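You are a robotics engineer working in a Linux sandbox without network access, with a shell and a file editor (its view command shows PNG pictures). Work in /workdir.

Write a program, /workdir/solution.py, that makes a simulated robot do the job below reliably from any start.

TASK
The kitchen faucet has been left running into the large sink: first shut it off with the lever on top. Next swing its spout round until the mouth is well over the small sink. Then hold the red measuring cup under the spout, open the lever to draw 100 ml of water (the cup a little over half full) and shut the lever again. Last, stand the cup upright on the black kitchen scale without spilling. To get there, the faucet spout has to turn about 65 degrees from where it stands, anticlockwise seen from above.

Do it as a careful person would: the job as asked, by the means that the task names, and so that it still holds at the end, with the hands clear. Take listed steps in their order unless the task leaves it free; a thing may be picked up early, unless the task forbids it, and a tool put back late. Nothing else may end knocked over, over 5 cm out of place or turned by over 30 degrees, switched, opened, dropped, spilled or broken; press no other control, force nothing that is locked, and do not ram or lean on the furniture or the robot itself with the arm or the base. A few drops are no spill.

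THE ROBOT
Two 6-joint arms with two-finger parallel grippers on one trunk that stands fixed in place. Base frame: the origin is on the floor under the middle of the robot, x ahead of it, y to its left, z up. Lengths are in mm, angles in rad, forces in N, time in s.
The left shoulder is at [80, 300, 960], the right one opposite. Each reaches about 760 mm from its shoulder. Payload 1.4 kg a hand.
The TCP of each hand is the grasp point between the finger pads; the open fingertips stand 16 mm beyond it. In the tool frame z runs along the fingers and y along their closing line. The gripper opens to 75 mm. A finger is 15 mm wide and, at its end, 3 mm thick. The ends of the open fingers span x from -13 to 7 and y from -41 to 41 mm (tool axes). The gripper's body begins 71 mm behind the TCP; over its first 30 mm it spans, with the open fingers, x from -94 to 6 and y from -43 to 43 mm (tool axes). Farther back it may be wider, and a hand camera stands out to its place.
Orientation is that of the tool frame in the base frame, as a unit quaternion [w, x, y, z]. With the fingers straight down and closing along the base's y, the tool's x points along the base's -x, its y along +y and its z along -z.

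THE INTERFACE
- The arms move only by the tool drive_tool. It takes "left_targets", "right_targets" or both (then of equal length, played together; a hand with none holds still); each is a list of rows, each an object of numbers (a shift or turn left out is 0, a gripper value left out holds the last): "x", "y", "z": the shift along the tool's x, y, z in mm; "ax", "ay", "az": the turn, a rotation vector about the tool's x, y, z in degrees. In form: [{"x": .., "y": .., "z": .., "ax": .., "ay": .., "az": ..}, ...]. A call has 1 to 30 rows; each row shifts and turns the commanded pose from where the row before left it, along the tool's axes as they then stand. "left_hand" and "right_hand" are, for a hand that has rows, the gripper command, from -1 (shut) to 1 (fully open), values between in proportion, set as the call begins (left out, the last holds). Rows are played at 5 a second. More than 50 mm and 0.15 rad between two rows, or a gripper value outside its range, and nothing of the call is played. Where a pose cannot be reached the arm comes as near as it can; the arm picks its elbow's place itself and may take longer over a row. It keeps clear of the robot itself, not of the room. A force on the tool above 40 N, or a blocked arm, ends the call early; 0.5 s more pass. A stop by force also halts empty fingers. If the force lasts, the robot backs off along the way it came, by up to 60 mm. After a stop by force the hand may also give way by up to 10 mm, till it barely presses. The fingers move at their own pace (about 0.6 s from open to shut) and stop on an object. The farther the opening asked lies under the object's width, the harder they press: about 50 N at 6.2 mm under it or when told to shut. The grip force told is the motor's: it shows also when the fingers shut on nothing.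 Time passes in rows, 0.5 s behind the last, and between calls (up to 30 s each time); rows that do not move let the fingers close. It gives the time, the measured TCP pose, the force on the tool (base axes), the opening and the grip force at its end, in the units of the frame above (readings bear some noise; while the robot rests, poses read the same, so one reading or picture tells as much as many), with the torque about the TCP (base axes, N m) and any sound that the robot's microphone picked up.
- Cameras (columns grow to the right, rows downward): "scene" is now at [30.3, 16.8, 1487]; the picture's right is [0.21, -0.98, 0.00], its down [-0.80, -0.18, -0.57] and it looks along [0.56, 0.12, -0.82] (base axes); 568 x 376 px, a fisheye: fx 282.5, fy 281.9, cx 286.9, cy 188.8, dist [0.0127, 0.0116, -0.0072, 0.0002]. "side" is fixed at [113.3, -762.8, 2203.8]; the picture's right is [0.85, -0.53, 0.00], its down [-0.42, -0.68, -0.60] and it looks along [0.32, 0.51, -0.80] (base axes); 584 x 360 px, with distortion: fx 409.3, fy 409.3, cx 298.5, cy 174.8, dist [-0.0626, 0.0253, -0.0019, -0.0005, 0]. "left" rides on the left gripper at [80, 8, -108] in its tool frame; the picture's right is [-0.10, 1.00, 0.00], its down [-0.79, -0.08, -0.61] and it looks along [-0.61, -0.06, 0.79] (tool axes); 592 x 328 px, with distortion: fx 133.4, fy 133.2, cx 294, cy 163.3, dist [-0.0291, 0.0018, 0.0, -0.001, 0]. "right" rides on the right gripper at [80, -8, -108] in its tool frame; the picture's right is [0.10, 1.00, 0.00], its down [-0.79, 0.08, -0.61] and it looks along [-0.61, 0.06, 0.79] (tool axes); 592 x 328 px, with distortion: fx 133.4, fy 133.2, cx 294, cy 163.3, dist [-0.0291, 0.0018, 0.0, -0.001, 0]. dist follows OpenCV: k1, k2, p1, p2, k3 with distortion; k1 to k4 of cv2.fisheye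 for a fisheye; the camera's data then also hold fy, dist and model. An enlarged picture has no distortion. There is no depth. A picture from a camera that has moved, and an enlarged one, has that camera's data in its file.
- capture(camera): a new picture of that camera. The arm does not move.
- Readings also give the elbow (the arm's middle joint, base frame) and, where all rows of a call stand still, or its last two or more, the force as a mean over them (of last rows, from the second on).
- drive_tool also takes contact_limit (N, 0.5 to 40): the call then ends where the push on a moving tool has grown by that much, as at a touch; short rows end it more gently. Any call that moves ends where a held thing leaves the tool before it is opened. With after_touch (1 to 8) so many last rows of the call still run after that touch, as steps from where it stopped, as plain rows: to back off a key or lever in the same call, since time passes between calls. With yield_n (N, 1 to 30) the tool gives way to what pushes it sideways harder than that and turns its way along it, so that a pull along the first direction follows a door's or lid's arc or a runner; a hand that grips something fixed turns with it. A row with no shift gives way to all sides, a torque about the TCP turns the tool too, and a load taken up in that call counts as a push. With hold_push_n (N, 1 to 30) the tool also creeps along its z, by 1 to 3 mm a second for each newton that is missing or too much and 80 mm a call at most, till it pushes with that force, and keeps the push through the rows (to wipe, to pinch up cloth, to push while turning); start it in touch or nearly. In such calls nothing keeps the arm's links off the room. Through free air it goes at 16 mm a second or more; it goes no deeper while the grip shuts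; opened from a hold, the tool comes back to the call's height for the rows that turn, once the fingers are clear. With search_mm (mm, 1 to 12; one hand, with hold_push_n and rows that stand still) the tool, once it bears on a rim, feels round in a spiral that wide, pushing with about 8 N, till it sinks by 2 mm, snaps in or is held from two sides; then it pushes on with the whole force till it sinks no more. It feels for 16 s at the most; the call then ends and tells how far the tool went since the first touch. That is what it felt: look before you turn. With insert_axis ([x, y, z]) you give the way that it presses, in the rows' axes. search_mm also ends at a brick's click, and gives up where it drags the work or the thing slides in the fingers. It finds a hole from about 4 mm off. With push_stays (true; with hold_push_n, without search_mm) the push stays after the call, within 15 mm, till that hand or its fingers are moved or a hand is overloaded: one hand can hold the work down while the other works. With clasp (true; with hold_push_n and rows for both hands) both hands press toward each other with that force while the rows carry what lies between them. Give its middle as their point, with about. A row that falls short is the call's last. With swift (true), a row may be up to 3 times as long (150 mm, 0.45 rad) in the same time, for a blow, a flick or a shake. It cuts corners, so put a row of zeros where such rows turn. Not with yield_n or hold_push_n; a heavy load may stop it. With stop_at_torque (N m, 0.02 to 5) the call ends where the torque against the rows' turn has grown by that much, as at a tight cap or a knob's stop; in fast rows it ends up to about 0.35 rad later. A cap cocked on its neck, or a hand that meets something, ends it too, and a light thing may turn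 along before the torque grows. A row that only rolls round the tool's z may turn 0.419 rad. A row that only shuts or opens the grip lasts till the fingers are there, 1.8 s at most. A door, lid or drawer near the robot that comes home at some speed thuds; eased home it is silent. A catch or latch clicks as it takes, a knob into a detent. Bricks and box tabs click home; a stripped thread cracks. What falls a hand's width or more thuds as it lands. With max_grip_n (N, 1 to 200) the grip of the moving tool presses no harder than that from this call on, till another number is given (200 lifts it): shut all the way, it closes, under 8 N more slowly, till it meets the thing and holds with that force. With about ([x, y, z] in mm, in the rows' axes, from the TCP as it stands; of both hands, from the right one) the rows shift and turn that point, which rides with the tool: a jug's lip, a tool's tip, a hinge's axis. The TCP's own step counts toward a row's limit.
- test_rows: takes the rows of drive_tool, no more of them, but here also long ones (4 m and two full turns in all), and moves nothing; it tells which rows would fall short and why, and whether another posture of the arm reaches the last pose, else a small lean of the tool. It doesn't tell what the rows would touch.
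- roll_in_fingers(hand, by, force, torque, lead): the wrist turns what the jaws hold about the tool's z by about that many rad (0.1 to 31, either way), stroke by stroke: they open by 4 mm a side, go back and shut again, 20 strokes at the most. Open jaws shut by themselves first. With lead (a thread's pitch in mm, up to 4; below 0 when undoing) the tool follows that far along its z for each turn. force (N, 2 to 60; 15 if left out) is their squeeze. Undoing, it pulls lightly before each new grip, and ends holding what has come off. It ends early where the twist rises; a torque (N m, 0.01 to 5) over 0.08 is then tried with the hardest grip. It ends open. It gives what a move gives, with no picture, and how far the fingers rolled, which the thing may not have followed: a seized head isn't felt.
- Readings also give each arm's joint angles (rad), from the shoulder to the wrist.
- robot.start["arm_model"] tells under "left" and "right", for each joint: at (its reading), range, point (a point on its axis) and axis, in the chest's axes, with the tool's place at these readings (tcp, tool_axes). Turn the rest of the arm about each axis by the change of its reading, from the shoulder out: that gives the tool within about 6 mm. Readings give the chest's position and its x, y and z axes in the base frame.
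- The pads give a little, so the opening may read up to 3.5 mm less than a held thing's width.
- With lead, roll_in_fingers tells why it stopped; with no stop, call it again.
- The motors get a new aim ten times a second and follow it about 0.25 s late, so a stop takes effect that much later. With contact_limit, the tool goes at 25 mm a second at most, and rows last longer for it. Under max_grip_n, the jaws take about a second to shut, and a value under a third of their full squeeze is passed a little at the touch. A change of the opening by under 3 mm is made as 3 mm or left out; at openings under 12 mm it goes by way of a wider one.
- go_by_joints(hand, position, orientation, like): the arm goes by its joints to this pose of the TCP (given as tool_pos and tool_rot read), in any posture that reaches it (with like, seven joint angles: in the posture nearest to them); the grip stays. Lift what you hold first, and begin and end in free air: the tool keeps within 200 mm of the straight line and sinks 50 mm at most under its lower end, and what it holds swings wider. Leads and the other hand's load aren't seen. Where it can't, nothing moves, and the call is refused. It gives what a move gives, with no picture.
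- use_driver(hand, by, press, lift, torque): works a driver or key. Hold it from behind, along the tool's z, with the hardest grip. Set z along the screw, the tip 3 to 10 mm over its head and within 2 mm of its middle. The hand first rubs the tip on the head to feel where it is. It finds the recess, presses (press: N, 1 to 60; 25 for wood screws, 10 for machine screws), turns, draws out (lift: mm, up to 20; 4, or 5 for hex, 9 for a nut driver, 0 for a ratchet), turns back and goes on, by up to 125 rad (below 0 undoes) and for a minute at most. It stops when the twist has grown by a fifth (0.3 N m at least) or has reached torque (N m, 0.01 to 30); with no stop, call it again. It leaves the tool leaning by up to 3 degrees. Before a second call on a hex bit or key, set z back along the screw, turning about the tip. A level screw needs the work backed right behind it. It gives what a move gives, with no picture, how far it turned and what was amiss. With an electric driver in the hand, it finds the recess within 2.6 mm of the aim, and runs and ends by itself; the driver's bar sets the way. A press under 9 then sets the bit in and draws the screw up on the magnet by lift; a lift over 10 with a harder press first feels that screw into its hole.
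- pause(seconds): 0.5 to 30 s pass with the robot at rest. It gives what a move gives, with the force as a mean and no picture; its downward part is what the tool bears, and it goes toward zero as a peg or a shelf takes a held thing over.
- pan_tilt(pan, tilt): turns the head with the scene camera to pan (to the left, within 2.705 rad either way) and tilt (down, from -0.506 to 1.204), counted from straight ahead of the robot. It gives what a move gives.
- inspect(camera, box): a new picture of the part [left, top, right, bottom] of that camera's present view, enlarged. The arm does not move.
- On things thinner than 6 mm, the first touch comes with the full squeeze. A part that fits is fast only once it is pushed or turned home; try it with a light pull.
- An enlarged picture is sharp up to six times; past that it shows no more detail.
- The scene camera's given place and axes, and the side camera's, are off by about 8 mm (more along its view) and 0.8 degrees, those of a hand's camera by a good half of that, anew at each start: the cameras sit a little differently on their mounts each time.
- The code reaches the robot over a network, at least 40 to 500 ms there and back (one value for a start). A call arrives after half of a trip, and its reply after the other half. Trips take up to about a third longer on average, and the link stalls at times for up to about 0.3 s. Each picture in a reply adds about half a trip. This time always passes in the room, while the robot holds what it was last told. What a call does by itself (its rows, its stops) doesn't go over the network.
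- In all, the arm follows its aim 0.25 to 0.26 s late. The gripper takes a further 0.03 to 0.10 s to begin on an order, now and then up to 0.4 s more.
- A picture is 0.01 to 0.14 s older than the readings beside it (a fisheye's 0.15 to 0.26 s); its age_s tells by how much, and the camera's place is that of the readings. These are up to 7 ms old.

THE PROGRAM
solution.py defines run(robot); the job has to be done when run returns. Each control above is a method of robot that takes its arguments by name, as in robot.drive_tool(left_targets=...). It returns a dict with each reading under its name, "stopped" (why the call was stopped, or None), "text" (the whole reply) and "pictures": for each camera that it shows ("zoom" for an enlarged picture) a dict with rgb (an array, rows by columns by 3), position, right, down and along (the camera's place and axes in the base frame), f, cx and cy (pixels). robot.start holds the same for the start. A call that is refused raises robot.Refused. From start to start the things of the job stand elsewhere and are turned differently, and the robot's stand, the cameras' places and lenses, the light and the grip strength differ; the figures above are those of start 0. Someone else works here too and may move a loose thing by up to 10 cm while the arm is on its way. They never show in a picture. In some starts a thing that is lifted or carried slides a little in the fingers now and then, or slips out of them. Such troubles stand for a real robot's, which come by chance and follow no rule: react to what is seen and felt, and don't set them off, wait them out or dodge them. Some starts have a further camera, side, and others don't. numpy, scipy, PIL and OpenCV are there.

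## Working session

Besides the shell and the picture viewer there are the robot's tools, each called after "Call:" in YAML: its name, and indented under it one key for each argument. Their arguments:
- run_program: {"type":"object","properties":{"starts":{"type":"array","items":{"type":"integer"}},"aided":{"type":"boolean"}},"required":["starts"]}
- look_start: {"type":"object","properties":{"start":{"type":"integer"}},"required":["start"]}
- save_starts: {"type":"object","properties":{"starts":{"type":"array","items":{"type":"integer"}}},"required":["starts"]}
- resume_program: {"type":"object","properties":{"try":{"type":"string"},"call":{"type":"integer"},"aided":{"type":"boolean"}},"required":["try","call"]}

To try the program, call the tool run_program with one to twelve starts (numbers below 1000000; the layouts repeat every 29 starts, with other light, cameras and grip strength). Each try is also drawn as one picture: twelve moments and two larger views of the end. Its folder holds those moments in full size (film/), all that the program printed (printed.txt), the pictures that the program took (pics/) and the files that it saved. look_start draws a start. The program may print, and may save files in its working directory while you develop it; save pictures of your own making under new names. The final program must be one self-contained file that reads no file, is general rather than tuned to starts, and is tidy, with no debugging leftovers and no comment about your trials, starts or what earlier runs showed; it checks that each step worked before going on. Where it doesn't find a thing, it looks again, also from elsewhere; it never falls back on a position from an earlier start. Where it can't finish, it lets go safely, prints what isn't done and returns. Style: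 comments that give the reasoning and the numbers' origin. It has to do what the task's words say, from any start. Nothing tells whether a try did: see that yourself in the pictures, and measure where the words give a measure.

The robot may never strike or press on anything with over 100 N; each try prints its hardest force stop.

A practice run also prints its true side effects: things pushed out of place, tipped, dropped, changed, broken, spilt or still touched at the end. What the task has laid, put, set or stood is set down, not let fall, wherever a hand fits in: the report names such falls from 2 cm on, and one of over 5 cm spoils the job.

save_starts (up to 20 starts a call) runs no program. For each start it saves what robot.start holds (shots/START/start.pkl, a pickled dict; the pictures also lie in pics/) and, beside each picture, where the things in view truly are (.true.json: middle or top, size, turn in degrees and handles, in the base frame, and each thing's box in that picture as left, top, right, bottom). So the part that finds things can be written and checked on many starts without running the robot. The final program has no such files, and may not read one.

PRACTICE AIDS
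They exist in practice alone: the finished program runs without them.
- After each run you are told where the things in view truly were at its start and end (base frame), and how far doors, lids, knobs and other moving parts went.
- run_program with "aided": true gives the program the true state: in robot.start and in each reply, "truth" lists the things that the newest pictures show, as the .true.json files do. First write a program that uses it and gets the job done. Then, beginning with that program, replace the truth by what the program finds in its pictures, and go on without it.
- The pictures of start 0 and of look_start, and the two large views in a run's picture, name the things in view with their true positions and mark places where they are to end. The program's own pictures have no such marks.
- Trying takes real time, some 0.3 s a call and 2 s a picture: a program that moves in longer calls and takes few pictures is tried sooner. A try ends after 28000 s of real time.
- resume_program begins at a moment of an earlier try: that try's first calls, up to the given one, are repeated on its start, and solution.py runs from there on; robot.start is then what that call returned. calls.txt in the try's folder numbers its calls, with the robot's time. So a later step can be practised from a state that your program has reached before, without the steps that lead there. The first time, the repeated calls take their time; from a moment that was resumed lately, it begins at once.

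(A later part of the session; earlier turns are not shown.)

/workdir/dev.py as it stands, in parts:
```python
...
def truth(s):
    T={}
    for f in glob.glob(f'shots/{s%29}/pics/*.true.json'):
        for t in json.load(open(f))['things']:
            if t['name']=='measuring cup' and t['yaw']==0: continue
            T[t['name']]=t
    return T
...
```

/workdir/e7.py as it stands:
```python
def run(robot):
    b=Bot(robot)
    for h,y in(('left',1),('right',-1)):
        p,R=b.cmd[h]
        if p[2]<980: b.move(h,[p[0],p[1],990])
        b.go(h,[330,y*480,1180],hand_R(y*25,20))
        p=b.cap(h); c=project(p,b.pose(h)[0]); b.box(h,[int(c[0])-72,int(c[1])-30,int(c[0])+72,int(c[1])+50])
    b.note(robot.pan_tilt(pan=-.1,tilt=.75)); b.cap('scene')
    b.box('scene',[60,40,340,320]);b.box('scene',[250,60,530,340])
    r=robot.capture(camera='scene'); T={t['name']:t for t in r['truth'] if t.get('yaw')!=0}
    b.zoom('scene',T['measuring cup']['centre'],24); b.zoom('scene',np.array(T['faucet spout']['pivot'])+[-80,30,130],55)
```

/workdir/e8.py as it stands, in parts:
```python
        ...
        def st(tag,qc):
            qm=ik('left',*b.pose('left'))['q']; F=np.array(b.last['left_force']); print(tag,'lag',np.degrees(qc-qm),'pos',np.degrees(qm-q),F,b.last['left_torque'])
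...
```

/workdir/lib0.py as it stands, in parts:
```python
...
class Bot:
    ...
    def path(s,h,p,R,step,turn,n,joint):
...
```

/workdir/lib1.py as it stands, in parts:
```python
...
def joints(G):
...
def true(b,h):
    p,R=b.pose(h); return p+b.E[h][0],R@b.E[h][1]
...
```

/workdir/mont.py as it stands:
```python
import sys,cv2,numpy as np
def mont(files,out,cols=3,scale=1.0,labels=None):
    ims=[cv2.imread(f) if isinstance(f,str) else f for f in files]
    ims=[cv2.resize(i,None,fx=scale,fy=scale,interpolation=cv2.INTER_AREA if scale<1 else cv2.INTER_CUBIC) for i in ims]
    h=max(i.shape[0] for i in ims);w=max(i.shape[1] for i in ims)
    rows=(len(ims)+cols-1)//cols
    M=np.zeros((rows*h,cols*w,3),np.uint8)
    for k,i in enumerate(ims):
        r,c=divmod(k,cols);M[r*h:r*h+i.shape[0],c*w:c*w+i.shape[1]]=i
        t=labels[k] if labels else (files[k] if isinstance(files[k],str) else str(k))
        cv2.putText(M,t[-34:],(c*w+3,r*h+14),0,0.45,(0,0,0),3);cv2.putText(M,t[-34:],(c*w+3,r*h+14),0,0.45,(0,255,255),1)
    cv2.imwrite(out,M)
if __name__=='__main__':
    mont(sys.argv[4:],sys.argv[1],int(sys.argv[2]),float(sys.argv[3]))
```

View /workdir/v/a.png

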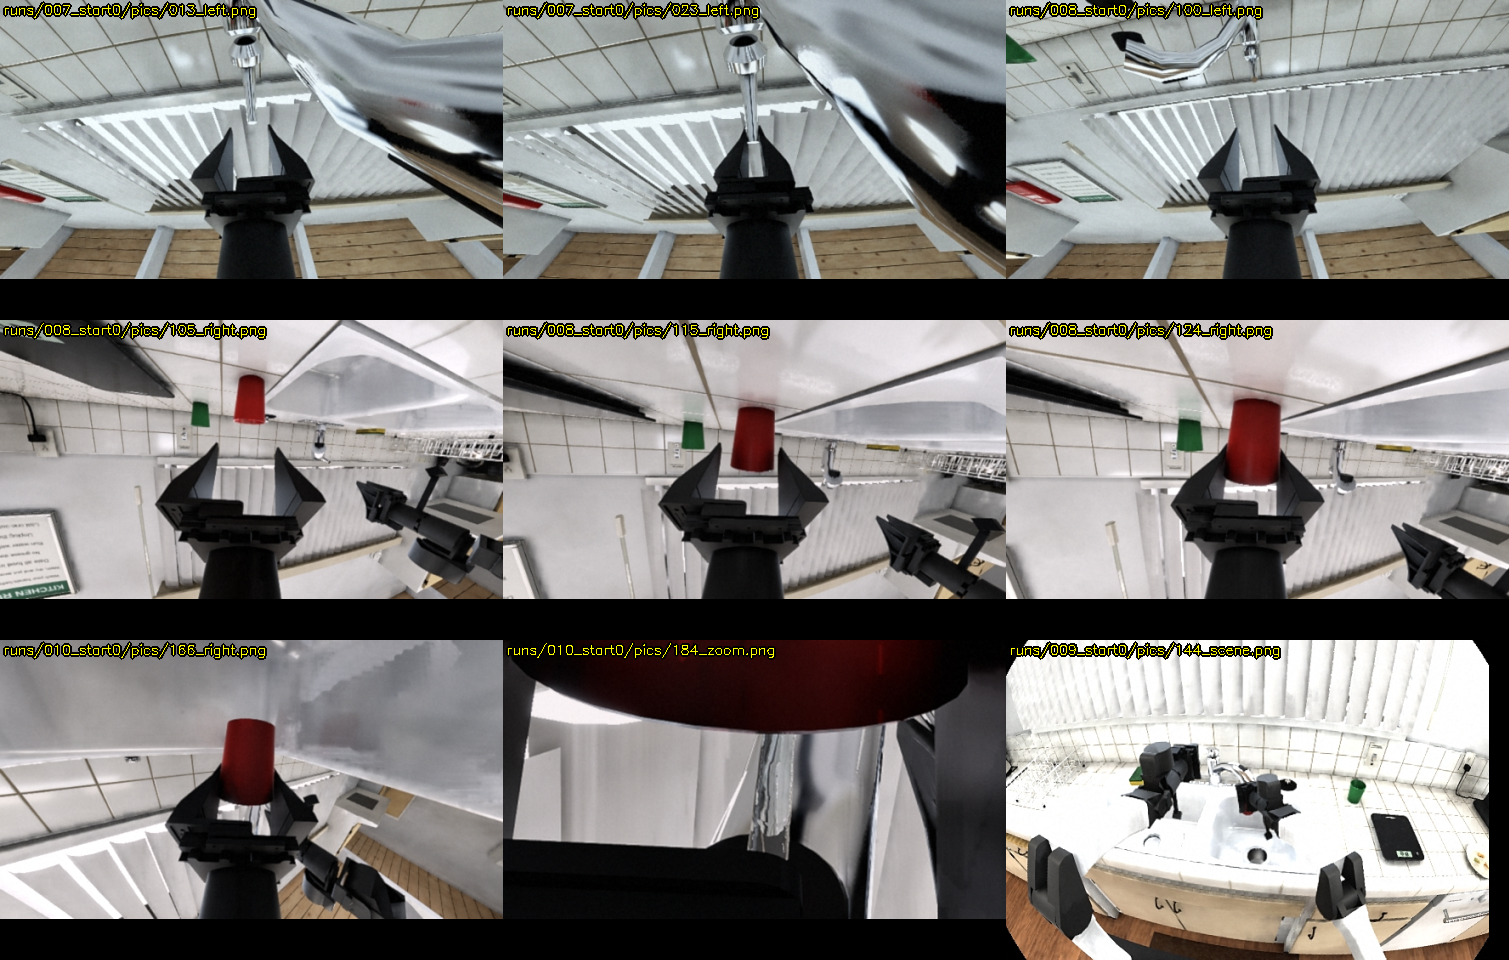

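View /workdir/v/b.png

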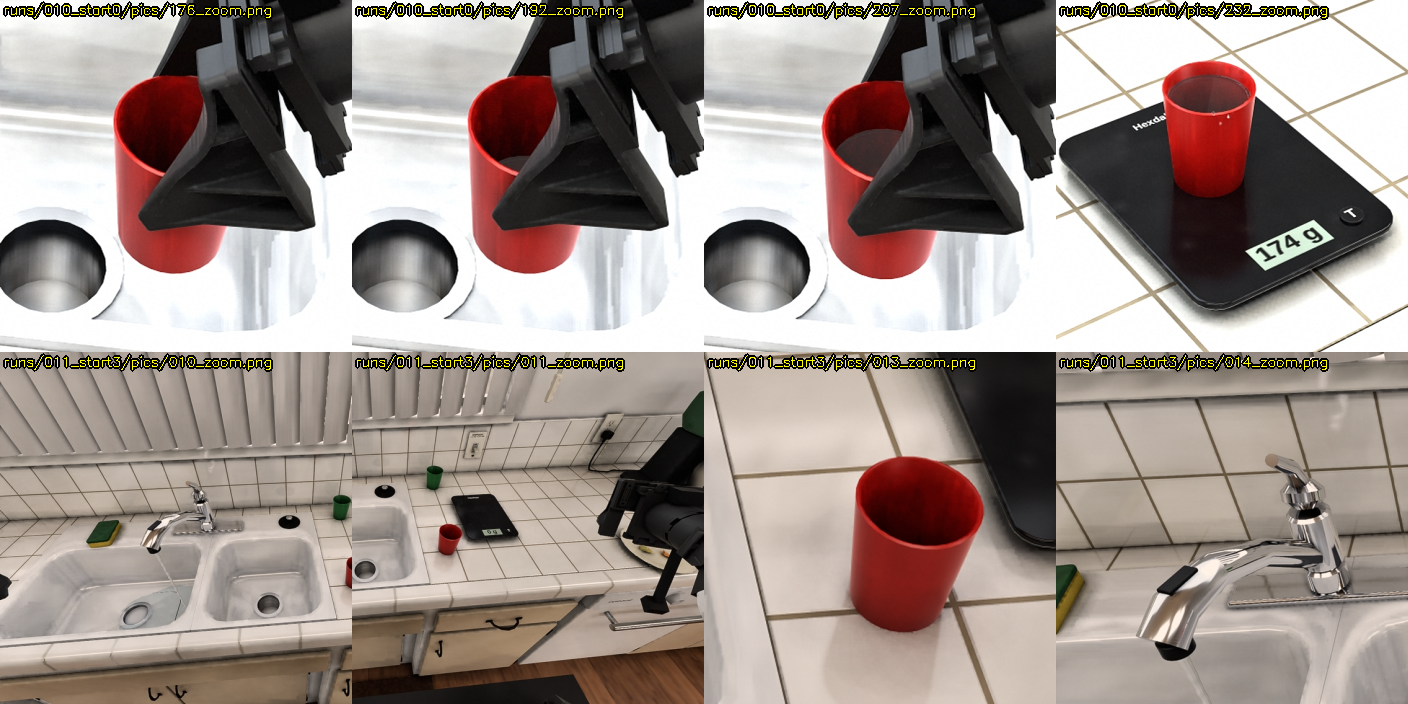

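```bash
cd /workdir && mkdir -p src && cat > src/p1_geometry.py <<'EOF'
"""Shut the faucet off, swing its spout over the small sink, draw 100 ml into the red cup and
stand the cup on the scale.

The left hand works the lever and the spout, the right hand carries the cup. The arms' readings
are up to 15 mm and 6 degrees off, so every camera is located against the joints of the tiles and
all work is done in a kitchen frame: its origin lies on the counter under the spout's pivot, x
points to the wall, y to the left and z up. Lengths are in mm and angles in degrees.
"""
import cv2
import numpy as np
from scipy.optimize import least_squares
from scipy.spatial.transform import Rotation


class Trouble(Exception):
    """A step has failed and cannot be put right."""


# ---------------------------------------------------------------------------------- geometry

X, Y, Z = np.eye(3)


def turn(vector):
    """The rotation matrix of a rotation vector in degrees."""
    return Rotation.from_rotvec(vector, degrees=True).as_matrix()


def turn_of(matrix):
    """The rotation vector, in degrees, of a rotation matrix."""
    return Rotation.from_matrix(matrix).as_rotvec(degrees=True)


def heading(yaw):
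    """The level unit vector(s) at this angle from x."""
    a = np.radians(yaw)
    return np.stack([np.cos(a), np.sin(a), 0 * a], -1)


def bearing(vector):
    return np.degrees(np.arctan2(vector[1], vector[0]))


def grid(*axes):
    """All combinations of the given values, one in each row."""
    return np.stack(np.meshgrid(*axes, indexing="ij"), -1).reshape(-1, len(axes)).astype(float)


class Pose:
    """A place p and an orientation R. Called with points, it maps them out of its own axes."""

    def __init__(self, p=(0, 0, 0), R=np.eye(3)):
        self.p, self.R = np.array(p, float), R

    def __call__(self, points):
        return np.asarray(points, float) @ self.R.T + self.p

    def __matmul__(self, other):
        return Pose(self(other.p), self.R @ other.R)

    def inverse(self):
        return Pose(-self.R.T @ self.p, self.R.T)

    def moved(self, shift, rotation=(0, 0, 0)):
        """Shifted, and turned about its own origin, both in the outer frame's axes."""
        return Pose(self.p + shift, turn(rotation) @ self.R)

    def towards(self, other, share):
        return self.moved(share * (other.p - self.p), share * turn_of(other.R @ self.R.T))

    def distance(self, other):
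        """How far away the other pose is, in mm and in degrees."""
        return np.linalg.norm(other.p - self.p), np.linalg.norm(turn_of(self.R.T @ other.R))


# ----------------------------------------------------------------------------------- pictures

def camera_pose(picture):
    """Where the robot takes a picture's camera to be, in the base frame."""
    axes = np.stack([picture[k] for k in ("right", "down", "along")], 1)
    return Pose(picture["position"], Rotation.from_matrix(axes).as_matrix())


class View:
    """A picture with its lens and with the camera's pose."""

    def __init__(self, picture, pose):
        self.rgb, self.pose = np.asarray(picture["rgb"]), pose
        self.size = np.array(self.rgb.shape[1::-1])
        self.f = np.array([picture["f"], picture.get("fy", picture["f"])])
        self.centre = np.array([picture["cx"], picture["cy"]])
        self.model, self.dist = picture.get("model"), picture.get("dist")
        self.grey = cv2.cvtColor(self.rgb, cv2.COLOR_RGB2GRAY).astype(np.float32)
        # Differences of the logarithm are contrasts, whatever the light; the 12 damps dark grain.
        self.log = np.log(self.grey + 12)

    def project(self, points, pose=None):
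        local = (pose or self.pose).inverse()(points)
        xy, depth = local[..., :2], local[..., 2:]
        if self.model == "fisheye":
            r = np.linalg.norm(xy, axis=-1, keepdims=True) + 1e-9
            angle = np.arctan2(r, depth)
            xy = xy / r * angle * np.polyval([*self.dist[::-1], 1], angle ** 2)
        else:
            xy = xy / np.maximum(depth, 1e-3)
            if self.model:
                k1, k2, p1, p2, k3 = self.dist
                r2 = (xy ** 2).sum(-1, keepdims=True)
                skew = np.array([p2, p1])
                xy = xy * (np.polyval([k3, k2, k1, 1], r2) + 2 * (xy @ skew)[..., None]) + r2 * skew
        return self.centre + self.f * xy

    def sees(self, points, margin=4):
        """Which points lie in the picture and within 70 degrees of its axis, where the lens
        models hold."""
        local, pixels = self.pose.inverse()(points), self.project(points)
        ahead = local[..., 2] > 0.35 * np.linalg.norm(local, axis=-1)
        return ahead & ((pixels > margin) & (pixels < self.size - 1 - margin)).all(-1)

    def scale(self, points):
        """Pixels per mm at these points."""
        return self.f[0] / np.linalg.norm(points - self.pose.p, axis=-1)

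    def values(self, image, points):
        """What an image of this view's size holds where the points show; 0 for unseen ones."""
        return sample(image, self.project(points)) * self.sees(points, 0)


def sample(image, pixels):
    """The image's values at pixel positions of any array shape, interpolated."""
    size = np.array(image.shape[::-1])
    flat = np.clip(pixels, 0, size - 1).reshape(-1, 2)
    # cv2.remap takes maps under 32767 on a side, so the list is folded into lines of 1024.
    folded = np.resize(flat, (len(flat) // 1024 + 1, 1024, 2)).astype(np.float32)
    values = cv2.remap(image.astype(np.float32), folded, None, cv2.INTER_LINEAR)
    return values.ravel()[:len(flat)].reshape(pixels.shape[:-1])


def disc(radius):
    return cv2.getStructuringElement(cv2.MORPH_ELLIPSE, (2 * int(radius) + 1,) * 2)


EOF
cat > src/p2_tiles.py <<'EOF'
# ------------------------------------------------------------------- locating on the tiles

# The built-in kitchen, surveyed from pictures of it, in the kitchen frame.
COUNTER_HEIGHT = 910
TILE = 107.85
WALL_X = 124
SINK_Y = (-400, 520)       # the sink's span; the counter is tiled to both sides of it
SMALL_BASIN = np.array([-228, -202, 0])


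def tile_joints():
    """Points on the joints between the tiles, and the joints' directions there."""
    wall_y, counter_y = 27 + TILE * np.arange(-8, 6), -501 + TILE * np.arange(-4, 7)
    parts = [(grid([WALL_X], wall_y, np.r_[20:100:12, 125:205:12]), Z),
             (grid([WALL_X], np.add.outer(wall_y, np.r_[18:91:18]).ravel(), [108.5]), Y),
             (grid(np.r_[-390:115:18], counter_y[counter_y < -450], [0]), X),
             (grid([85, 100, 112], counter_y[counter_y > -450], [0]), X),
             (grid(22 - TILE * np.arange(4), np.r_[-900:SINK_Y[0]:18], [0]), Y)]
    return (np.concatenate([points for points, _ in parts]),
            np.concatenate([np.tile(way, (len(points), 1)) for points, way in parts]))


JOINTS, JOINT_WAYS = tile_joints()


class Crossings:
    """Short cuts through a view across the places where it should show the joints."""

    def __init__(self, view, reach):
        seen = view.sees(JOINTS)
        self.view, self.points = view, JOINTS[seen]
        self.pixels = view.project(self.points)
        along = view.project(self.points + JOINT_WAYS[seen]) - self.pixels
        along /= np.linalg.norm(along, axis=1, keepdims=True)
        self.across = along[:, ::-1] * [1, -1]
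        self.reach = max(3, int(np.radians(reach) * view.f[0]))
        self.steps = np.arange(-self.reach, self.reach + 0.1, 0.5)
        # A joint is a line about 3 mm wide that is darker than the tiles on both its sides.
        width = np.maximum(1.6, 3 * view.f[0] / view.pose.inverse()(self.points)[:, 2])[:, None]

        def cut(offset):
            line = self.pixels[:, None] + (self.steps + offset)[..., None] * self.across[:, None]
            return np.mean([sample(view.log, line + k * along[:, None]) for k in range(-2, 3)], 0)

        middle = (cut(-0.3 * width) + 2 * cut(0 * width) + cut(0.3 * width)) / 4
        sides = np.array([cut(-width), cut(width)])
        self.line, self.valley = sides.min(0) - middle, sides.mean(0) - middle

    def misses(self, pose):
        """How far across each joint it would show from the pixels, were the camera at pose."""
        return ((self.view.project(self.points, pose) - self.pixels) * self.across).sum(1)

    def best_turn(self, limit):
        """The turn of the camera, up to limit about each axis, that puts most joints on lines."""
        step = limit / 10
        slopes = np.stack([self.misses(self.view.pose.moved(0, step * axis)) for axis in (X, Y, Z)])
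        blur = 2 * int(1.2 * np.radians(step) * self.view.f[0]) + 1
        # The cap keeps a few strong edges from outvoting the many faint joints.
        lines = cv2.dilate(np.clip(self.line, 0, 0.12), np.ones((1, blur), np.uint8))
        turns = grid(*[np.r_[-10:11]] * 3)
        places = np.rint(2 * (turns @ slopes + self.reach)).astype(int).clip(0, len(self.steps) - 1)
        return step * turns[lines[np.arange(len(lines)), places].sum(1).argmax()]

    def snap(self):
        """Keep the cuts that cross a line, and move their pixels onto it."""
        rows, at = np.arange(len(self.line)), self.line.argmax(1).clip(2, len(self.steps) - 3)
        at += np.argmax([self.valley[rows, at + k] for k in (-1, 0, 1)], 0) - 1
        a, b, c = (self.valley[rows, at + k] for k in (-1, 0, 1))
        offset = self.steps[at] + 0.5 * np.clip((a - c) / (2 * (a - 2 * b + c) - 1e-9), -1, 1)
        keep = (self.line.max(1) > 0.035) & (np.abs(offset) < self.reach - 1)
        self.pixels = (self.pixels + offset[:, None] * self.across)[keep]
        self.points, self.across = self.points[keep], self.across[keep]
        return self


def locate(views, doubt):
    """Correct the pose of views taken from one place, whose direction is in doubt by so many
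    degrees, so that the joints fit. Tells whether they do; if not, the pose is left as it was."""
    start = views[0].pose
    if views[0].sees(JOINTS).sum() < 60:
        return False
    change = np.r_[0, 0, 0, Crossings(views[0], 1.6 * doubt).best_turn(doubt)]
    usual = np.array([12, 12, 12, 3.5, 3.5, 3.5])    # a weak pull to the pose as read
    for reach in (2.6, 1.7, 0.9, 0.6):
        for view in views:
            view.pose = start.moved(change[:3], change[3:])
        cuts = [Crossings(view, reach).snap() for view in views]

        def misses(c):
            pose = start.moved(c[:3], c[3:])
            return np.concatenate([cut.misses(pose) for cut in cuts] + [c / usual])

        fit = least_squares(misses, change, loss="cauchy", f_scale=max(0.5, cuts[0].reach / 5),
                            x_scale=usual)
        change = fit.x
    hits = np.abs(fit.fun[:-6]) < 0.7
    found = hits.sum() >= 50 and hits.mean() > 0.65
    for view in views:
        view.pose = start.moved(change[:3], change[3:]) if found else start
    locate.last = (hits.sum(), hits.mean(), change)
    return found


EOF
cat > off.py <<'EOF'
# offline helpers
import sys,glob,json,cv2,numpy as np,time,os
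from mont import mont
exec(''.join(open(f).read() for f in sorted(glob.glob('/workdir/src/p*.py'))))
np.set_printoptions(precision=1,suppress=True,linewidth=200)
def load(f):
    f=f.replace('.png',''); d=json.load(open(f+'.json'))
    d={k:(np.array(v,float) if isinstance(v,list) else v) for k,v in d.items()}
    d['rgb']=cv2.imread(f+'.png')[:,:,::-1].copy(); return d
def truth(s):
    T={}
    for f in glob.glob(f'/workdir/shots/{s%29}/pics/*.true.json'):
        for t in json.load(open(f))['things']:
            if t['name']=='measuring cup' and t['yaw']==0: T['green']=t; continue
            T[t['name']]=t
    return T
def Kof(s): return Pose(truth(s)['faucet spout']['pivot'])
def view(f,s):
    p=load(f); return View(p,Kof(s).inverse()@camera_pose(p))
def draw(v,pts,col=(0,255,0),im=None,r=1):
    im=v.rgb[:,:,::-1].copy() if im is None else im
    for u in v.project(pts)[v.sees(pts,0)]: cv2.circle(im,(int(u[0]*16),int(u[1]*16)),int(r*16),col,-1,cv2.LINE_AA,4)
    return im
def last(): return sorted(glob.glob('/workdir/runs/*'))[-1]
EOF
cat > t1.py <<'EOF'
from off import *
for s in range(0,40):
    v=view(f'shots/{s}/pics/000_scene.png',s); t=time.time(); ok=locate([v],2.5); T=truth(s)
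    print(s,ok,locate.last[0],'%.2f'%locate.last[1],locate.last[2],'%.2fs'%(time.time()-t),T['faucet lever']['now'],T['faucet spout']['now'],T['measuring cup']['size'],T['measuring cup']['yaw'])
EOF
python3 t1.py
```

```text
0 True 406 0.95 [ 4.2 -8.6 -9.5 -0.   0.3  0.6] 0.20s 20.0 -22.0 [66.0, 63.0, 78.0] -49.0
1 True 377 0.95 [-1.   4.1 -7.3  0.3 -0.2 -0.2] 0.13s 20.0 -22.0 [66.0, 63.0, 78.0] -138.0
2 True 411 0.95 [-5.  -8.9  0.1 -0.6 -0.3  0.4] 0.16s 20.0 -22.0 [66.0, 63.0, 78.0] -97.0
3 True 435 0.96 [11.2 -0.  -4.9 -0.  -0.5  0.8] 0.14s 20.0 -22.0 [66.0, 63.0, 78.0] -180.0
4 True 429 0.95 [ -4.8   0.4 -13.    0.7  -0.1   0.7] 0.14s 20.0 -22.0 [66.0, 63.0, 78.0] 54.0
5 True 423 0.95 [-8.1 -5.6  7.5 -0.6 -0.5 -0.2] 0.13s 20.0 -22.0 [66.0, 63.0, 78.0] 143.0
6 True 410 0.94 [-5.9  1.5 -7.9 -0.4 -0.6  0.3] 0.15s 20.0 -22.0 [66.0, 63.0, 78.0] 127.0
7 True 438 0.95 [ 8.6 -4.  -6.3 -0.1  0.  -0.8] 0.15s 20.0 -22.0 [66.0, 63.0, 78.0] -178.0
8 True 441 0.96 [ -8.4 -10.7   3.6   0.2   0.3  -0. ] 0.11s 20.0 -22.0 [66.0, 63.0, 78.0] -179.0
9 True 406 0.98 [ 4.1  1.8 -9.   0.1  0.  -0.2] 0.14s 20.0 -22.0 [66.0, 63.0, 78.0] -84.0
10 True 394 0.96 [  6.4  -4.3 -14.5   1.1  -0.    0.2] 0.14s 20.0 -22.0 [66.0, 63.0, 78.0] 16.0
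11 True 421 0.97 [-11.3  -4.8   4.8  -0.2   0.2  -0.5] 0.11s 20.0 -22.0 [66.0, 63.0, 78.0] -123.0
12 True 412 0.93 [ 3.9 -6.4 -1.9 -0.2 -0.3  0. ] 0.12s 20.0 -22.0 [66.0, 63.0, 78.0] 176.0
13 True 399 0.95 [  5.3   0.7 -10.3  -0.3  -0.5  -0.2] 0.12s 20.0 -22.0 [66.0, 63.0, 78.0] -107.0
14 True 425 0.94 [-2.8 -8.2  0.3  0.6 -0.5  0.8] 0.13s 20.0 -22.0 [66.0, 63.0, 78.0] -50.0
15 True 450 0.98 [-7.3  1.6 14.2 -0.4 -0.7  0.6] 0.12s 20.0 -22.0 [66.0, 63.0, 78.0] 28.0
16 True 413 0.97 [ 2.2 -2.4 10.3  0.3 -0.1 -0.2] 0.12s 20.0 -22.0 [66.0, 63.0, 78.0] -177.0
17 True 415 0.96 [-0.7 -1.2  7.3  0.   0.   0.2] 0.12s 20.0 -22.0 [66.0, 63.0, 78.0] 108.0
18 True 424 0.97 [  8.    2.  -11.2   0.3  -0.2  -0.8] 0.12s 20.0 -22.0 [66.0, 63.0, 78.0] -7.0
19 True 425 0.93 [ 1.8 -4.5 -7.2  0.5 -0.3 -0.3] 0.12s 20.0 -22.0 [66.0, 63.0, 78.0] 172.0
20 True 406 0.95 [-3.1 -5.2  0.7  0.6 -0.2 -0.5] 0.12s 20.0 -22.0 [66.0, 63.0, 78.0] 106.0
21 True 430 0.96 [ 2.2 -2.7 -7.3 -0.7 -0.2 -0.2] 0.12s 20.0 -22.0 [66.0, 63.0, 78.0] 126.0
22 True 345 0.95 [-10.3  -6.   -1.6  -0.2   0.5  -0.3] 0.11s 20.0 -22.0 [66.0, 63.0, 78.0] 89.0
23 True 398 0.93 [-3.3 -6.  -7.7  0.4  0.7 -0.5] 0.12s 20.0 -22.0 [66.0, 63.0, 78.0] -168.0
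24 True 381 0.93 [-3.3  7.1  8.6 -0.5  0.1 -0. ] 0.12s 20.0 -22.0 [66.0, 63.0, 78.0] 29.0
25 True 422 0.95 [-13.1  -3.3  10.6  -0.6   0.1   0.1] 0.12s 20.0 -22.0 [66.0, 63.0, 78.0] -55.0
26 True 460 0.98 [ 6.9 -0.4 -7.5 -0.5 -0.7  0.1] 0.12s 20.0 -22.0 [66.0, 63.0, 78.0] 146.0
27 True 411 0.94 [ 1.5  2.1 -6.9  0.4  0.3 -0.3] 0.12s 20.0 -22.0 [66.0, 63.0, 78.0] -100.0
28 True 414 0.96 [ -1.9   4.7 -11.   -0.6   0.6  -0.7] 0.12s 20.0 -22.0 [66.0, 63.0, 78.0] -143.0
29 True 440 0.97 [ 14.6  -5.  -12.3  -0.   -0.2   0. ] 0.12s 20.0 -22.0 [66.0, 63.0, 78.0] -49.0
30 True 420 0.96 [-0.4 -0.8 -5.5  0.1  0.1  0.8] 0.17s 20.0 -22.0 [66.0, 63.0, 78.0] -138.0
31 True 431 0.95 [ -1.  -11.    3.2   0.6  -0.7  -0.9] 0.13s 20.0 -22.0 [66.0, 63.0, 78.0] -97.0
32 True 434 0.95 [-1.6  3.2 -5.5  0.6 -0.6 -0.3] 0.12s 20.0 -22.0 [66.0, 63.0, 78.0] -180.0
33 True 452 0.95 [ 7.   0.4 -1.3  0.4  0.8  0.5] 0.12s 20.0 -22.0 [66.0, 63.0, 78.0] 54.0
34 True 435 0.95 [-5.2 -3.7  8.3 -0.3  0.1  0.2] 0.12s 20.0 -22.0 [66.0, 63.0, 78.0] 143.0
35 True 431 0.95 [ 5.4 -5.4 -0.4 -0.3  1.  -0.8] 0.12s 20.0 -22.0 [66.0, 63.0, 78.0] 127.0
36 True 441 0.97 [ 3.  -6.1 -0.8 -0.2 -0.9  0.4] 0.13s 20.0 -22.0 [66.0, 63.0, 78.0] -178.0
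37 True 444 0.93 [12.7 -4.3 -7.1  0.3  0.8 -0. ] 0.12s 20.0 -22.0 [66.0, 63.0, 78.0] -179.0
38 True 387 0.96 [ 3.5 -4.3 -6.7 -0.4  0.4  0.5] 0.12s 20.0 -22.0 [66.0, 63.0, 78.0] -84.0
39 True 422 0.96 [ 4.1 -4.6 -5.3 -0.1  0.1  0.3] 0.12s 20.0 -22.0 [66.0, 63.0, 78.0] 16.0
```

```bash
cd /workdir && cat >> src/p2_tiles.py <<'EOF'
def find_kitchen(picture):
    """The kitchen frame's pose in the base frame, from a scene picture, or None."""
    camera = camera_pose(picture)
    view = View(picture, camera)
    lines = np.clip(cv2.morphologyEx(view.log, cv2.MORPH_BLACKHAT, disc(2)), 0, 0.12)
    # The tiles repeat, so what tells one from the next is that their joints end at the sink.
    bare = grid(22 - TILE * np.arange(1, 4), np.r_[SINK_Y[0] + 18:SINK_Y[1]:18], [0])
    tiled = JOINTS[JOINT_WAYS[:, 1] * (JOINTS[:, 2] == 0) > 0]
    places = grid(np.r_[600:1001:10], np.r_[-300:601:10], [COUNTER_HEIGHT])[:, None]
    blurred = cv2.GaussianBlur(lines, (0, 0), 1.5)
    sharp = blurred - cv2.GaussianBlur(lines, (0, 0), 5)
    for yaw in (0, -4, 4, -8, 8, -12, 12):
        facing = Pose(R=turn(yaw * Z))
        scores = view.values(sharp, facing(JOINTS) + places).mean(1)
        fits = []
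        for _ in range(8):
            kitchen = facing.moved(places[scores.argmax(), 0])
            scores[np.linalg.norm(places[:, 0] - kitchen.p, axis=1) < 50] = -1
            fit = View(picture, kitchen.inverse() @ camera)
            if locate([fit], 2.5):
                ends = fit.values(lines, tiled).sum() - fit.values(lines, bare).sum()
                fits.append((ends, camera @ fit.pose.inverse(),locate.last))
        if fits:
            find_kitchen.last = sorted(fits,key=lambda fit: -fit[0])
            kitchen = max(fits, key=lambda fit: fit[0])[1]
            return Pose([*kitchen.p[:2], COUNTER_HEIGHT], turn(bearing(kitchen.R[:, 0]) * Z))
    return None


EOF
cat > t2.py <<'EOF'
from off import *
for s in range(0,40,2):
    p=load(f'shots/{s}/pics/000_scene.png'); t=time.time(); K=find_kitchen(p)
    print(s,K.p-Kof(s).p,'%.1f'%bearing(K.R[:,0]),'%.1fs'%(time.time()-t),[('%.1f'%a,np.round((k.p-Kof(s).p)[:2]/TILE).astype(int).tolist(),int(l[0])) for a,k,l in find_kitchen.last])
EOF
python3 t2.py
```

```text
0 [1.5 0.6 0. ] -0.6 1.6s [('3.8', [0, 0], 406), ('2.7', [0, -1], 416), ('2.4', [0, 2], 349), ('2.4', [0, -2], 419), ('1.3', [0, -3], 405), ('0.6', [0, -4], 361), ('0.3', [0, 3], 324), ('-1.1', [0, -5], 306)]
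2 [3.5 9.3 0. ] -0.4 1.6s [('6.1', [0, 0], 411), ('5.2', [0, -1], 428), ('4.7', [0, -2], 433), ('3.9', [0, 1], 382), ('3.7', [0, -3], 431), ('1.4', [0, 2], 360), ('0.7', [0, -5], 358), ('-1.6', [0, 3], 328)]
4 [  6.4 -16.1   0. ] -0.7 1.7s [('6.3', [0, 0], 429), ('5.5', [0, -1], 440), ('4.9', [0, 1], 404), ('4.8', [0, -2], 438), ('3.7', [0, -3], 424), ('2.7', [0, 2], 364), ('1.1', [0, -4], 374), ('0.5', [0, 3], 327)]
6 [ 1.7 -2.1  0. ] -0.3 1.5s [('6.9', [0, 0], 410), ('6.1', [0, -1], 421), ('4.9', [0, -2], 430), ('4.7', [0, -3], 426), ('3.3', [0, 2], 340), ('2.4', [0, -4], 381), ('0.9', [0, 3], 310), ('-1.0', [0, -5], 346)]
8 [11.9  8.9  0. ] 0.0 1.5s [('6.8', [0, 0], 439), ('5.7', [0, -1], 448), ('5.3', [0, 1], 401), ('4.8', [0, -2], 450), ('3.7', [0, -3], 439), ('0.6', [0, -4], 382), ('-0.6', [0, 3], 327), ('-3.2', [0, -5], 319)]
10 [-5.8 -8.4  0. ] -0.2 1.5s [('6.0', [0, 0], 394), ('4.4', [0, 1], 361), ('3.9', [0, -2], 409), ('3.5', [0, -3], 407), ('3.1', [0, 2], 329), ('2.3', [1, -2], 167), ('1.9', [0, -4], 366), ('1.3', [0, 3], 300)]
12 [-6.4  7.5  0. ] -0.1 1.6s [('6.0', [0, 0], 412), ('5.3', [0, -1], 431), ('4.9', [0, -2], 433), ('4.5', [0, -3], 424), ('2.6', [0, -4], 378), ('2.6', [0, 2], 356), ('-0.1', [0, -5], 340), ('-0.3', [0, 3], 326)]
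14 [ 1.2 -8.2  0. ] -0.8 1.6s [('5.8', [0, 0], 425), ('4.7', [0, -1], 443), ('4.7', [0, -2], 453), ('4.5', [0, 1], 392), ('3.7', [0, -3], 438), ('2.7', [0, 2], 354), ('1.0', [0, -4], 380), ('-2.2', [0, -5], 325)]
16 [-3.8  1.4  0. ] 0.2 1.4s [('6.4', [0, 0], 413), ('4.9', [0, 1], 378), ('4.9', [0, -1], 413), ('3.7', [0, -2], 398), ('2.8', [0, 2], 336), ('2.0', [0, -3], 359), ('0.7', [0, 3], 298), ('-1.2', [0, -4], 296)]
18 [-13.1   4.8   0. ] 0.8 1.6s [('5.6', [0, 0], 425), ('4.5', [0, 1], 402), ('3.4', [0, -1], 410), ('3.3', [0, 2], 379), ('2.4', [0, -2], 405), ('2.1', [0, -3], 396), ('1.1', [0, -4], 369), ('0.5', [0, 3], 347)]
20 [-1.5  6.7  0. ] 0.5 1.4s [('6.5', [0, 0], 406), ('5.7', [0, -1], 422), ('5.0', [0, -2], 435), ('4.3', [0, -3], 437), ('4.2', [0, 1], 370), ('2.4', [0, -4], 392), ('-0.7', [0, 3], 329), ('-1.1', [0, -5], 328)]
22 [13.7 11.4  0. ] 0.3 1.5s [('6.4', [0, 0], 344), ('5.0', [0, 1], 321), ('4.7', [0, -1], 344), ('3.5', [0, 2], 294), ('3.2', [0, -2], 364), ('3.0', [0, -3], 364), ('1.5', [0, -4], 327), ('-1.3', [0, -5], 297)]
24 [   4.3 -216.8    0. ] 0.1 1.5s [('5.7', [0, -2], 449), ('4.1', [0, -1], 423), ('3.9', [0, 0], 379), ('3.1', [0, 1], 319), ('2.3', [0, 2], 268), ('1.3', [0, 3], 227), ('0.9', [0, 4], 204)]
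26 [-13.8   5.2   0. ] -0.1 1.4s [('7.2', [0, 0], 460), ('5.2', [0, -1], 455), ('4.8', [0, 1], 429), ('4.1', [0, -2], 462), ('3.5', [0, -3], 450), ('2.0', [0, 2], 391), ('1.8', [0, -4], 405), ('-0.8', [0, 3], 357)]
28 [4.6 9.7 0. ] 0.7 1.5s [('6.2', [0, 0], 414), ('4.9', [0, 1], 382), ('4.7', [0, -1], 412), ('3.3', [1, 0], 167), ('3.2', [0, -2], 416), ('2.6', [0, -3], 414), ('1.9', [0, -4], 380), ('-1.6', [0, -5], 337)]
30 [  5.1 -10.5   0. ] -0.8 1.8s [('5.4', [0, 0], 420), ('4.4', [0, -1], 425), ('3.7', [0, 1], 388), ('3.4', [0, -2], 433), ('2.9', [0, -3], 417), ('2.2', [0, 2], 357), ('2.1', [0, -4], 381), ('-0.4', [0, 3], 323)]
32 [-5.6 -4.7  0. ] 0.3 1.6s [('7.6', [0, 0], 435), ('6.3', [0, -1], 444), ('5.9', [0, 1], 401), ('5.3', [0, -2], 452), ('3.7', [0, -3], 434), ('2.5', [0, 2], 365), ('0.4', [0, -4], 375), ('-0.4', [0, 3], 330)]
34 [6.6 3.9 0. ] -0.2 1.5s [('7.7', [0, 0], 435), ('6.4', [0, -1], 449), ('5.6', [0, 1], 389), ('5.5', [0, -2], 447), ('3.9', [0, -3], 419), ('2.2', [0, 2], 349), ('0.6', [0, -4], 356), ('-0.8', [0, 3], 316)]
36 [-11.    2.5   0. ] -0.4 1.7s [('6.2', [0, 0], 441), ('4.5', [0, 1], 417), ('4.4', [0, -1], 439), ('3.3', [0, -2], 439), ('3.3', [0, 2], 384), ('2.8', [0, -3], 422), ('2.0', [0, 3], 343), ('1.1', [0, -4], 378)]
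38 [2.8 1.7 0. ] -0.5 1.8s [('5.2', [0, 0], 387), ('4.5', [0, -2], 409), ('4.3', [0, -1], 394), ('3.1', [0, 1], 377), ('3.0', [0, -3], 411), ('2.9', [0, -4], 388), ('2.4', [0, -5], 366), ('-2.1', [0, 3], 346)]
```

```bash
cd /workdir && cat > t3.py <<'EOF'
from off import *
ims=[]
for s in (3,24,15):
    v=view(f'shots/{s}/pics/000_scene.png',s); locate([v],2.5)
    pts=np.r_[grid([0],[0],np.r_[20:160:10]),np.array([-200,-203,-160])+40*heading(np.r_[0:360:30])]
    im=cv2.resize(v.rgb[:,:,::-1],None,fx=2,fy=2,interpolation=cv2.INTER_CUBIC)
    for u in v.project(pts): cv2.circle(im,(int(u[0]*2+.5),int(u[1]*2+.5)),1,(0,255,0),-1)
    c=(v.project(np.array([-120,-60,0.]))*2).astype(int); ims.append(im[max(0,c[1]-170):c[1]+190,c[0]-230:c[0]+230])
mont(ims,'v/a.png',3,1)
# triangulate the small drain as the darkest blob
rows=[]
for s in range(29):
  for cam in('scene','side'):
    f=f'shots/{s}/pics/000_{cam}.png'
    if not os.path.exists(f): continue
    v=view(f,s); locate([v],2.5); rows.append(v)
P=grid(np.r_[-260:-140:5],np.r_[-240:-170:5],np.r_[-220:-100:5])
sc=0
for v in rows:
    g=cv2.GaussianBlur(v.log,(0,0),5)-cv2.GaussianBlur(v.log,(0,0),14); sc=sc+v.values(g,P)
print(len(rows),P[sc.argmin()],sc.min()/len(rows))
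EOF
python3 t3.py
```

```text
58 [-225. -195. -175.] -0.48923594
```

View /workdir/v/a.png

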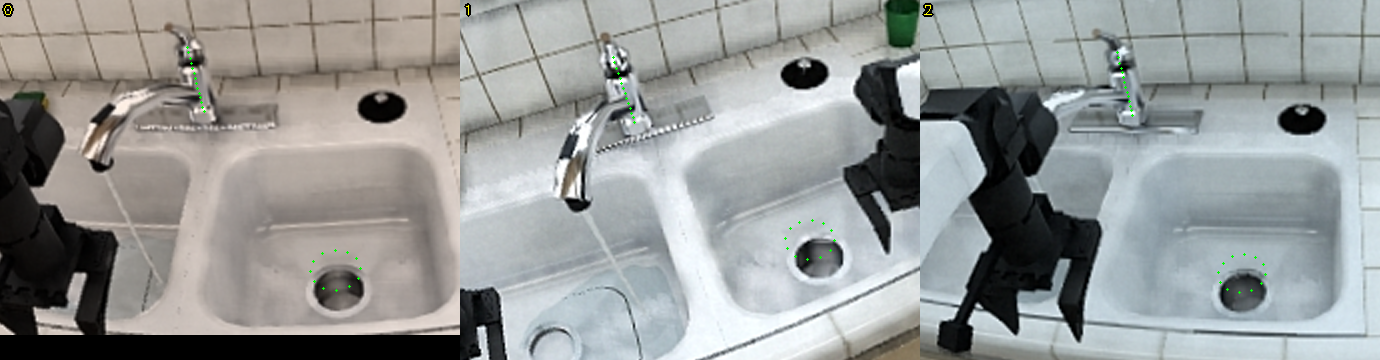

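```bash
cd /workdir && python3 - <<'EOF'
s=open('src/p2_tiles.py').read()
i=s.index('def find_kitchen')
s=s[:i]+'''def find_kitchen(picture):
    """The kitchen frame's pose in the base frame, from a scene picture, or None."""
    camera = camera_pose(picture)
    view = View(picture, camera)

    def spots(image, fine, coarse):
        return cv2.GaussianBlur(image, (0, 0), fine) - cv2.GaussianBlur(image, (0, 0), coarse)

    lines = spots(np.clip(cv2.morphologyEx(view.log, cv2.MORPH_BLACKHAT, disc(2)), 0, 0.12), 1.5, 5)
    # The tiles repeat; the glinting faucet and the dark drain tell one from the next.
    glints = cv2.morphologyEx(view.log, cv2.MORPH_GRADIENT, disc(3))
    pits = -spots(view.log, 5, 14)
    places = grid(np.r_[600:1001:10], np.r_[-300:601:10], [COUNTER_HEIGHT])
    for yaw in (0, -4, 4, -8, 8, -12, 12):
        facing = Pose(R=turn(yaw * Z))
        scores = view.values(lines, facing(JOINTS) + places[:, None]).mean(1)
        fits=[]
        for _ in range(12):
            guess = facing.moved(places[scores.argmax()])
            scores[np.linalg.norm(places - guess.p, axis=1) < 50] = -1
            fit = View(picture, guess.inverse() @ camera)
            if locate([fit], 2.5):
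                fits.append((np.percentile(fit.values(glints, FAUCET_AXIS),30), fit.values(pits, DRAIN), camera @ fit.pose.inverse()))
        find_kitchen.last=fits
        return fits[0][2]
    return None


'''
s=s.replace("SMALL_BASIN = np.array([-228, -202, 0])","SMALL_BASIN = np.array([-228, -202, 0])\nDRAIN = np.array([-225, -195, -175])\nFAUCET_AXIS = grid([0], [0], np.r_[20:160:10])")
open('src/p2_tiles.py','w').write(s)
EOF
cat > t2.py <<'EOF'
from off import *
for s in list(range(0,40,3))+[24,22,13]:
    p=load(f'shots/{s}/pics/000_scene.png'); t=time.time(); K=find_kitchen(p)
    print(s,[('%.1f %.2f'%(a,b),np.round((k.p-Kof(s).p)[1]/TILE).astype(int).tolist()) for a,b,k in sorted(find_kitchen.last,key=lambda f:-min(f[0]/1.2,f[1]/.5))[:4]])
EOF
python3 t2.py
```

```text
0 [('1.2 0.55', 0), ('0.4 0.00', 1), ('0.0 0.01', -5), ('0.1 -0.02', -2)]
3 [('0.9 0.45', 0), ('0.2 0.02', -3), ('0.1 0.02', 1), ('0.0 0.03', 0)]
6 [('0.9 0.60', 0), ('0.1 0.01', -1), ('0.1 -0.02', 1), ('0.1 -0.03', -3)]
9 [('1.4 0.66', 0), ('0.1 0.55', -5), ('0.2 -0.02', 1), ('0.1 -0.04', 1)]
12 [('1.0 0.69', 0), ('0.1 0.04', 0), ('0.1 0.02', -1), ('0.1 0.04', -1)]
15 [('0.8 0.56', 0), ('0.1 0.18', -6), ('0.1 0.96', -4), ('0.1 0.20', -5)]
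18 [('1.1 0.54', 0), ('0.1 0.05', -1), ('0.0 0.02', 1), ('0.1 0.02', 3)]
21 [('0.8 0.52', 0), ('0.2 0.05', 3), ('0.0 0.04', -1), ('0.2 -0.03', -3)]
24 [('0.8 0.61', 0), ('0.2 0.07', -1), ('0.1 0.30', -2), ('0.1 0.01', 2)]
27 [('0.6 0.53', 0), ('0.1 0.16', -3), ('0.3 -0.01', 1), ('0.3 -0.02', -3)]
30 [('0.6 0.49', 0), ('0.1 0.26', -5), ('0.1 0.59', -3), ('0.1 -0.02', 1)]
33 [('1.0 0.51', 0), ('0.2 0.98', -3), ('0.1 0.08', -1), ('0.1 0.18', -5)]
36 [('1.3 0.56', 0), ('0.1 0.05', 3), ('0.1 0.04', 0), ('0.0 0.05', 1)]
39 [('0.8 0.57', 0), ('0.1 0.14', -5), ('0.1 0.16', -4), ('0.0 0.02', -1)]
24 [('0.8 0.61', 0), ('0.2 0.07', -1), ('0.1 0.30', -2), ('0.1 0.01', 2)]
22 [('1.0 0.55', 0), ('0.1 0.90', -4), ('0.1 0.07', -1), ('0.5 -0.02', 2)]
13 [('0.9 0.69', 0), ('0.1 0.00', -5), ('0.1 -0.02', 1), ('0.1 -0.06', -2)]
```

```bash
cd /workdir && python3 - <<'EOF'
s=open('src/p2_tiles.py').read()
s=s.replace("        fits=[]\n","")
i=s.index("            if locate([fit], 2.5):\n                fits.append"); j=s.index("    return None\n",i)
s=s[:i]+'''            # Rightly placed, these contrasts are 0.6 and 0.45 or more; a tile off, one is near 0.
            if (locate([fit], 2.5) and np.percentile(fit.values(glints, FAUCET_AXIS), 30) > 0.35
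                    and fit.values(pits, DRAIN) > 0.25):
                found = camera @ fit.pose.inverse()
                return Pose([*found.p[:2], COUNTER_HEIGHT], turn(bearing(found.R[:, 0]) * Z))
'''+s[j:]
open('src/p2_tiles.py','w').write(s)
EOF
cat > t2.py <<'EOF'
from off import *
E=[]
for s in range(40):
    p=load(f'shots/{s}/pics/000_scene.png'); K=find_kitchen(p); E.append(np.r_[K.p-Kof(s).p,bearing(K.R[:,0])] if K else [999]*4)
print(np.abs(E).max(0))
EOF
python3 t2.py
cat > t4.py <<'EOF'
from off import *
def red(v):
    r,g,b=np.moveaxis(v.rgb.astype(np.float32),-1,0); return (r>2.0*np.maximum(g,b)+8).astype(np.uint8)
ims=[]
for s in (3,15,18,27):
    fs=sorted(glob.glob(f'runs/011_start{s}/pics/*.png')); f=[x for x in fs if 'scene' in x][-1]; k=fs.index(f)
    vs=[view(x,s) for x in fs[k:]]; ok=locate(vs,2.5); v=vs[1]; C=np.array(truth(s)['measuring cup']['centre'])-Kof(s).p; C[2]=0; yaw=truth(s)['measuring cup']['yaw']
    m=red(v); n,l,st,_=cv2.connectedComponentsWithStats(m); m=l==1+st[1:,4].argmax(); pts=cv2.convexHull(np.argwhere(m)[:,::-1].astype(np.int32))[:,0]
    N=heading(np.r_[0:360:5])[:,:2]; h=(pts@N.T).max(0)+.5; ring=heading(np.r_[0:360:5])
    def model(x): return np.r_[ring*x[2],ring*x[3]+[0,0,78]]+[x[0],x[1],0]
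    f=lambda x:((v.project(model(x))@N.T).max(0)-h)/v.scale(C)
    r=least_squares(f,[C[0],C[1],26,31.5],loss='cauchy',f_scale=.3); print(s,ok,r.x[:2]-C[:2],r.x[2:],yaw,'%.2f'%np.abs(r.fun).max(),v.scale(C))
    im=draw(v,model(r.x)); draw(v,(C+[0,0,78]+heading(yaw)*np.r_[30:50:2][:,None]),(255,0,0),im); c=v.project(C+[0,0,40]).astype(int); ims.append(im[max(0,c[1]-190):c[1]+190,max(0,c[0]-170):c[0]+170])
mont(ims,'v/a.png',4,1)
EOF
python3 t4.py
```

```text
[16.4 18.2  0.   0.9]
3 True [-0.1  0.9] [25.8 33.1] -180.0 2.56 2.7408648583840987
15 True [-1.5  0.7] [24.7 32.9] 28.0 2.93 2.911978121885062
18 True [0.4 0.8] [25.3 32.9] -7.0 1.94 2.4240993205998933
27 True [-0.4  0.5] [25.5 32.9] -100.0 1.32 2.5398524080175027
```

View /workdir/v/a.png

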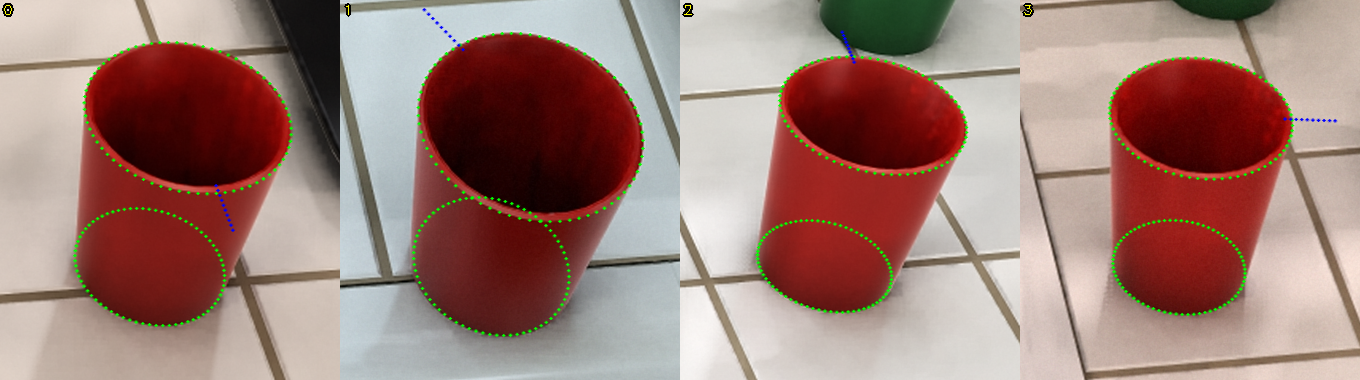

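```bash
cd /workdir && cat > t4.py <<'EOF'
from off import *
def red(v):
    r,g,b=np.moveaxis(v.rgb.astype(np.float32),-1,0); return (r>1.8*np.maximum(g,b)+8).astype(np.uint8)
D=[]; N=heading(np.r_[0:360:4])[:,:2]; ring=heading(np.r_[0:360:5])
for s in (3,15,18,27):
    fs=sorted(glob.glob(f'runs/011_start{s}/pics/*.png')); f=[x for x in fs if 'scene' in x][-1]; k=fs.index(f)
    vs=[view(x,s) for x in fs[k:]]; ok=locate(vs,2.5); v=vs[1]; C=np.array(truth(s)['measuring cup']['centre'])-Kof(s).p; C[2]=0; yaw=truth(s)['measuring cup']['yaw']
    m=red(v); n,l,st,_=cv2.connectedComponentsWithStats(m); m=l==1+st[1:,4].argmax(); pts=cv2.convexHull(np.argwhere(m)[:,::-1].astype(np.int32))[:,0]
    D.append((v,C,yaw,(pts@N.T).max(0)+.5))
for oval in (0,1):
  def f(x):
    out=[]
    for k,(v,C,yaw,h) in enumerate(D):
        a=np.radians(np.r_[0:360:5]-yaw); rg=ring*(1+oval*(x[4]*np.cos(2*a)+x[5]*np.sin(2*a)))[:,None]
        top=rg*x[2]+[0,0,x[3]]+oval*(x[6]*np.cos(a)+x[7]*np.sin(a)+x[8]*np.cos(2*a)+x[9]*np.sin(2*a))[:,None]*Z
        M=np.r_[rg*x[0],rg*x[1]+[0,0,30],top]+C+[*x[10+2*k:12+2*k],0]
        out.append(((v.project(M)@N.T).max(0)-h)/v.scale(C))
    return np.r_[np.concatenate(out),x[10:]*.3,x[4:10]*.01]
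  r=least_squares(f,[25,29,32,78]+[0]*14,loss='cauchy',f_scale=.6); print(np.round(r.x,3).tolist(),r.fun.std())
EOF
python3 t4.py; python3 mont.py v/a.png 4 0.6 runs/011_start*/pics/003_zoom.png runs/011_start*/pics/007_zoom.png; cat e7.py
```

```text
[24.77, 27.673, 32.849, 79.143, -0.0, 0.0, -0.0, -0.0, -0.0, 0.0, -1.153, 1.256, -1.92, 0.835, -0.537, 1.386, -1.475, 0.81] 0.32834232320675555
[24.779, 26.187, 32.827, 79.208, -0.0, 0.001, -0.385, 0.306, 0.092, -0.007, -1.33, 1.353, -1.796, 0.778, -0.39, 1.242, -1.605, 0.764] 0.3052848610014686
def run(robot):
    b=Bot(robot)
    for h,y in(('left',1),('right',-1)):
        p,R=b.cmd[h]
        if p[2]<980: b.move(h,[p[0],p[1],990])
        b.go(h,[330,y*480,1180],hand_R(y*25,20))
        p=b.cap(h); c=project(p,b.pose(h)[0]); b.box(h,[int(c[0])-72,int(c[1])-30,int(c[0])+72,int(c[1])+50])
    b.note(robot.pan_tilt(pan=-.1,tilt=.75)); b.cap('scene')
    b.box('scene',[60,40,340,320]);b.box('scene',[250,60,530,340])
    r=robot.capture(camera='scene'); T={t['name']:t for t in r['truth'] if t.get('yaw')!=0}
    b.zoom('scene',T['measuring cup']['centre'],24); b.zoom('scene',np.array(T['faucet spout']['pivot'])+[-80,30,130],55)
```

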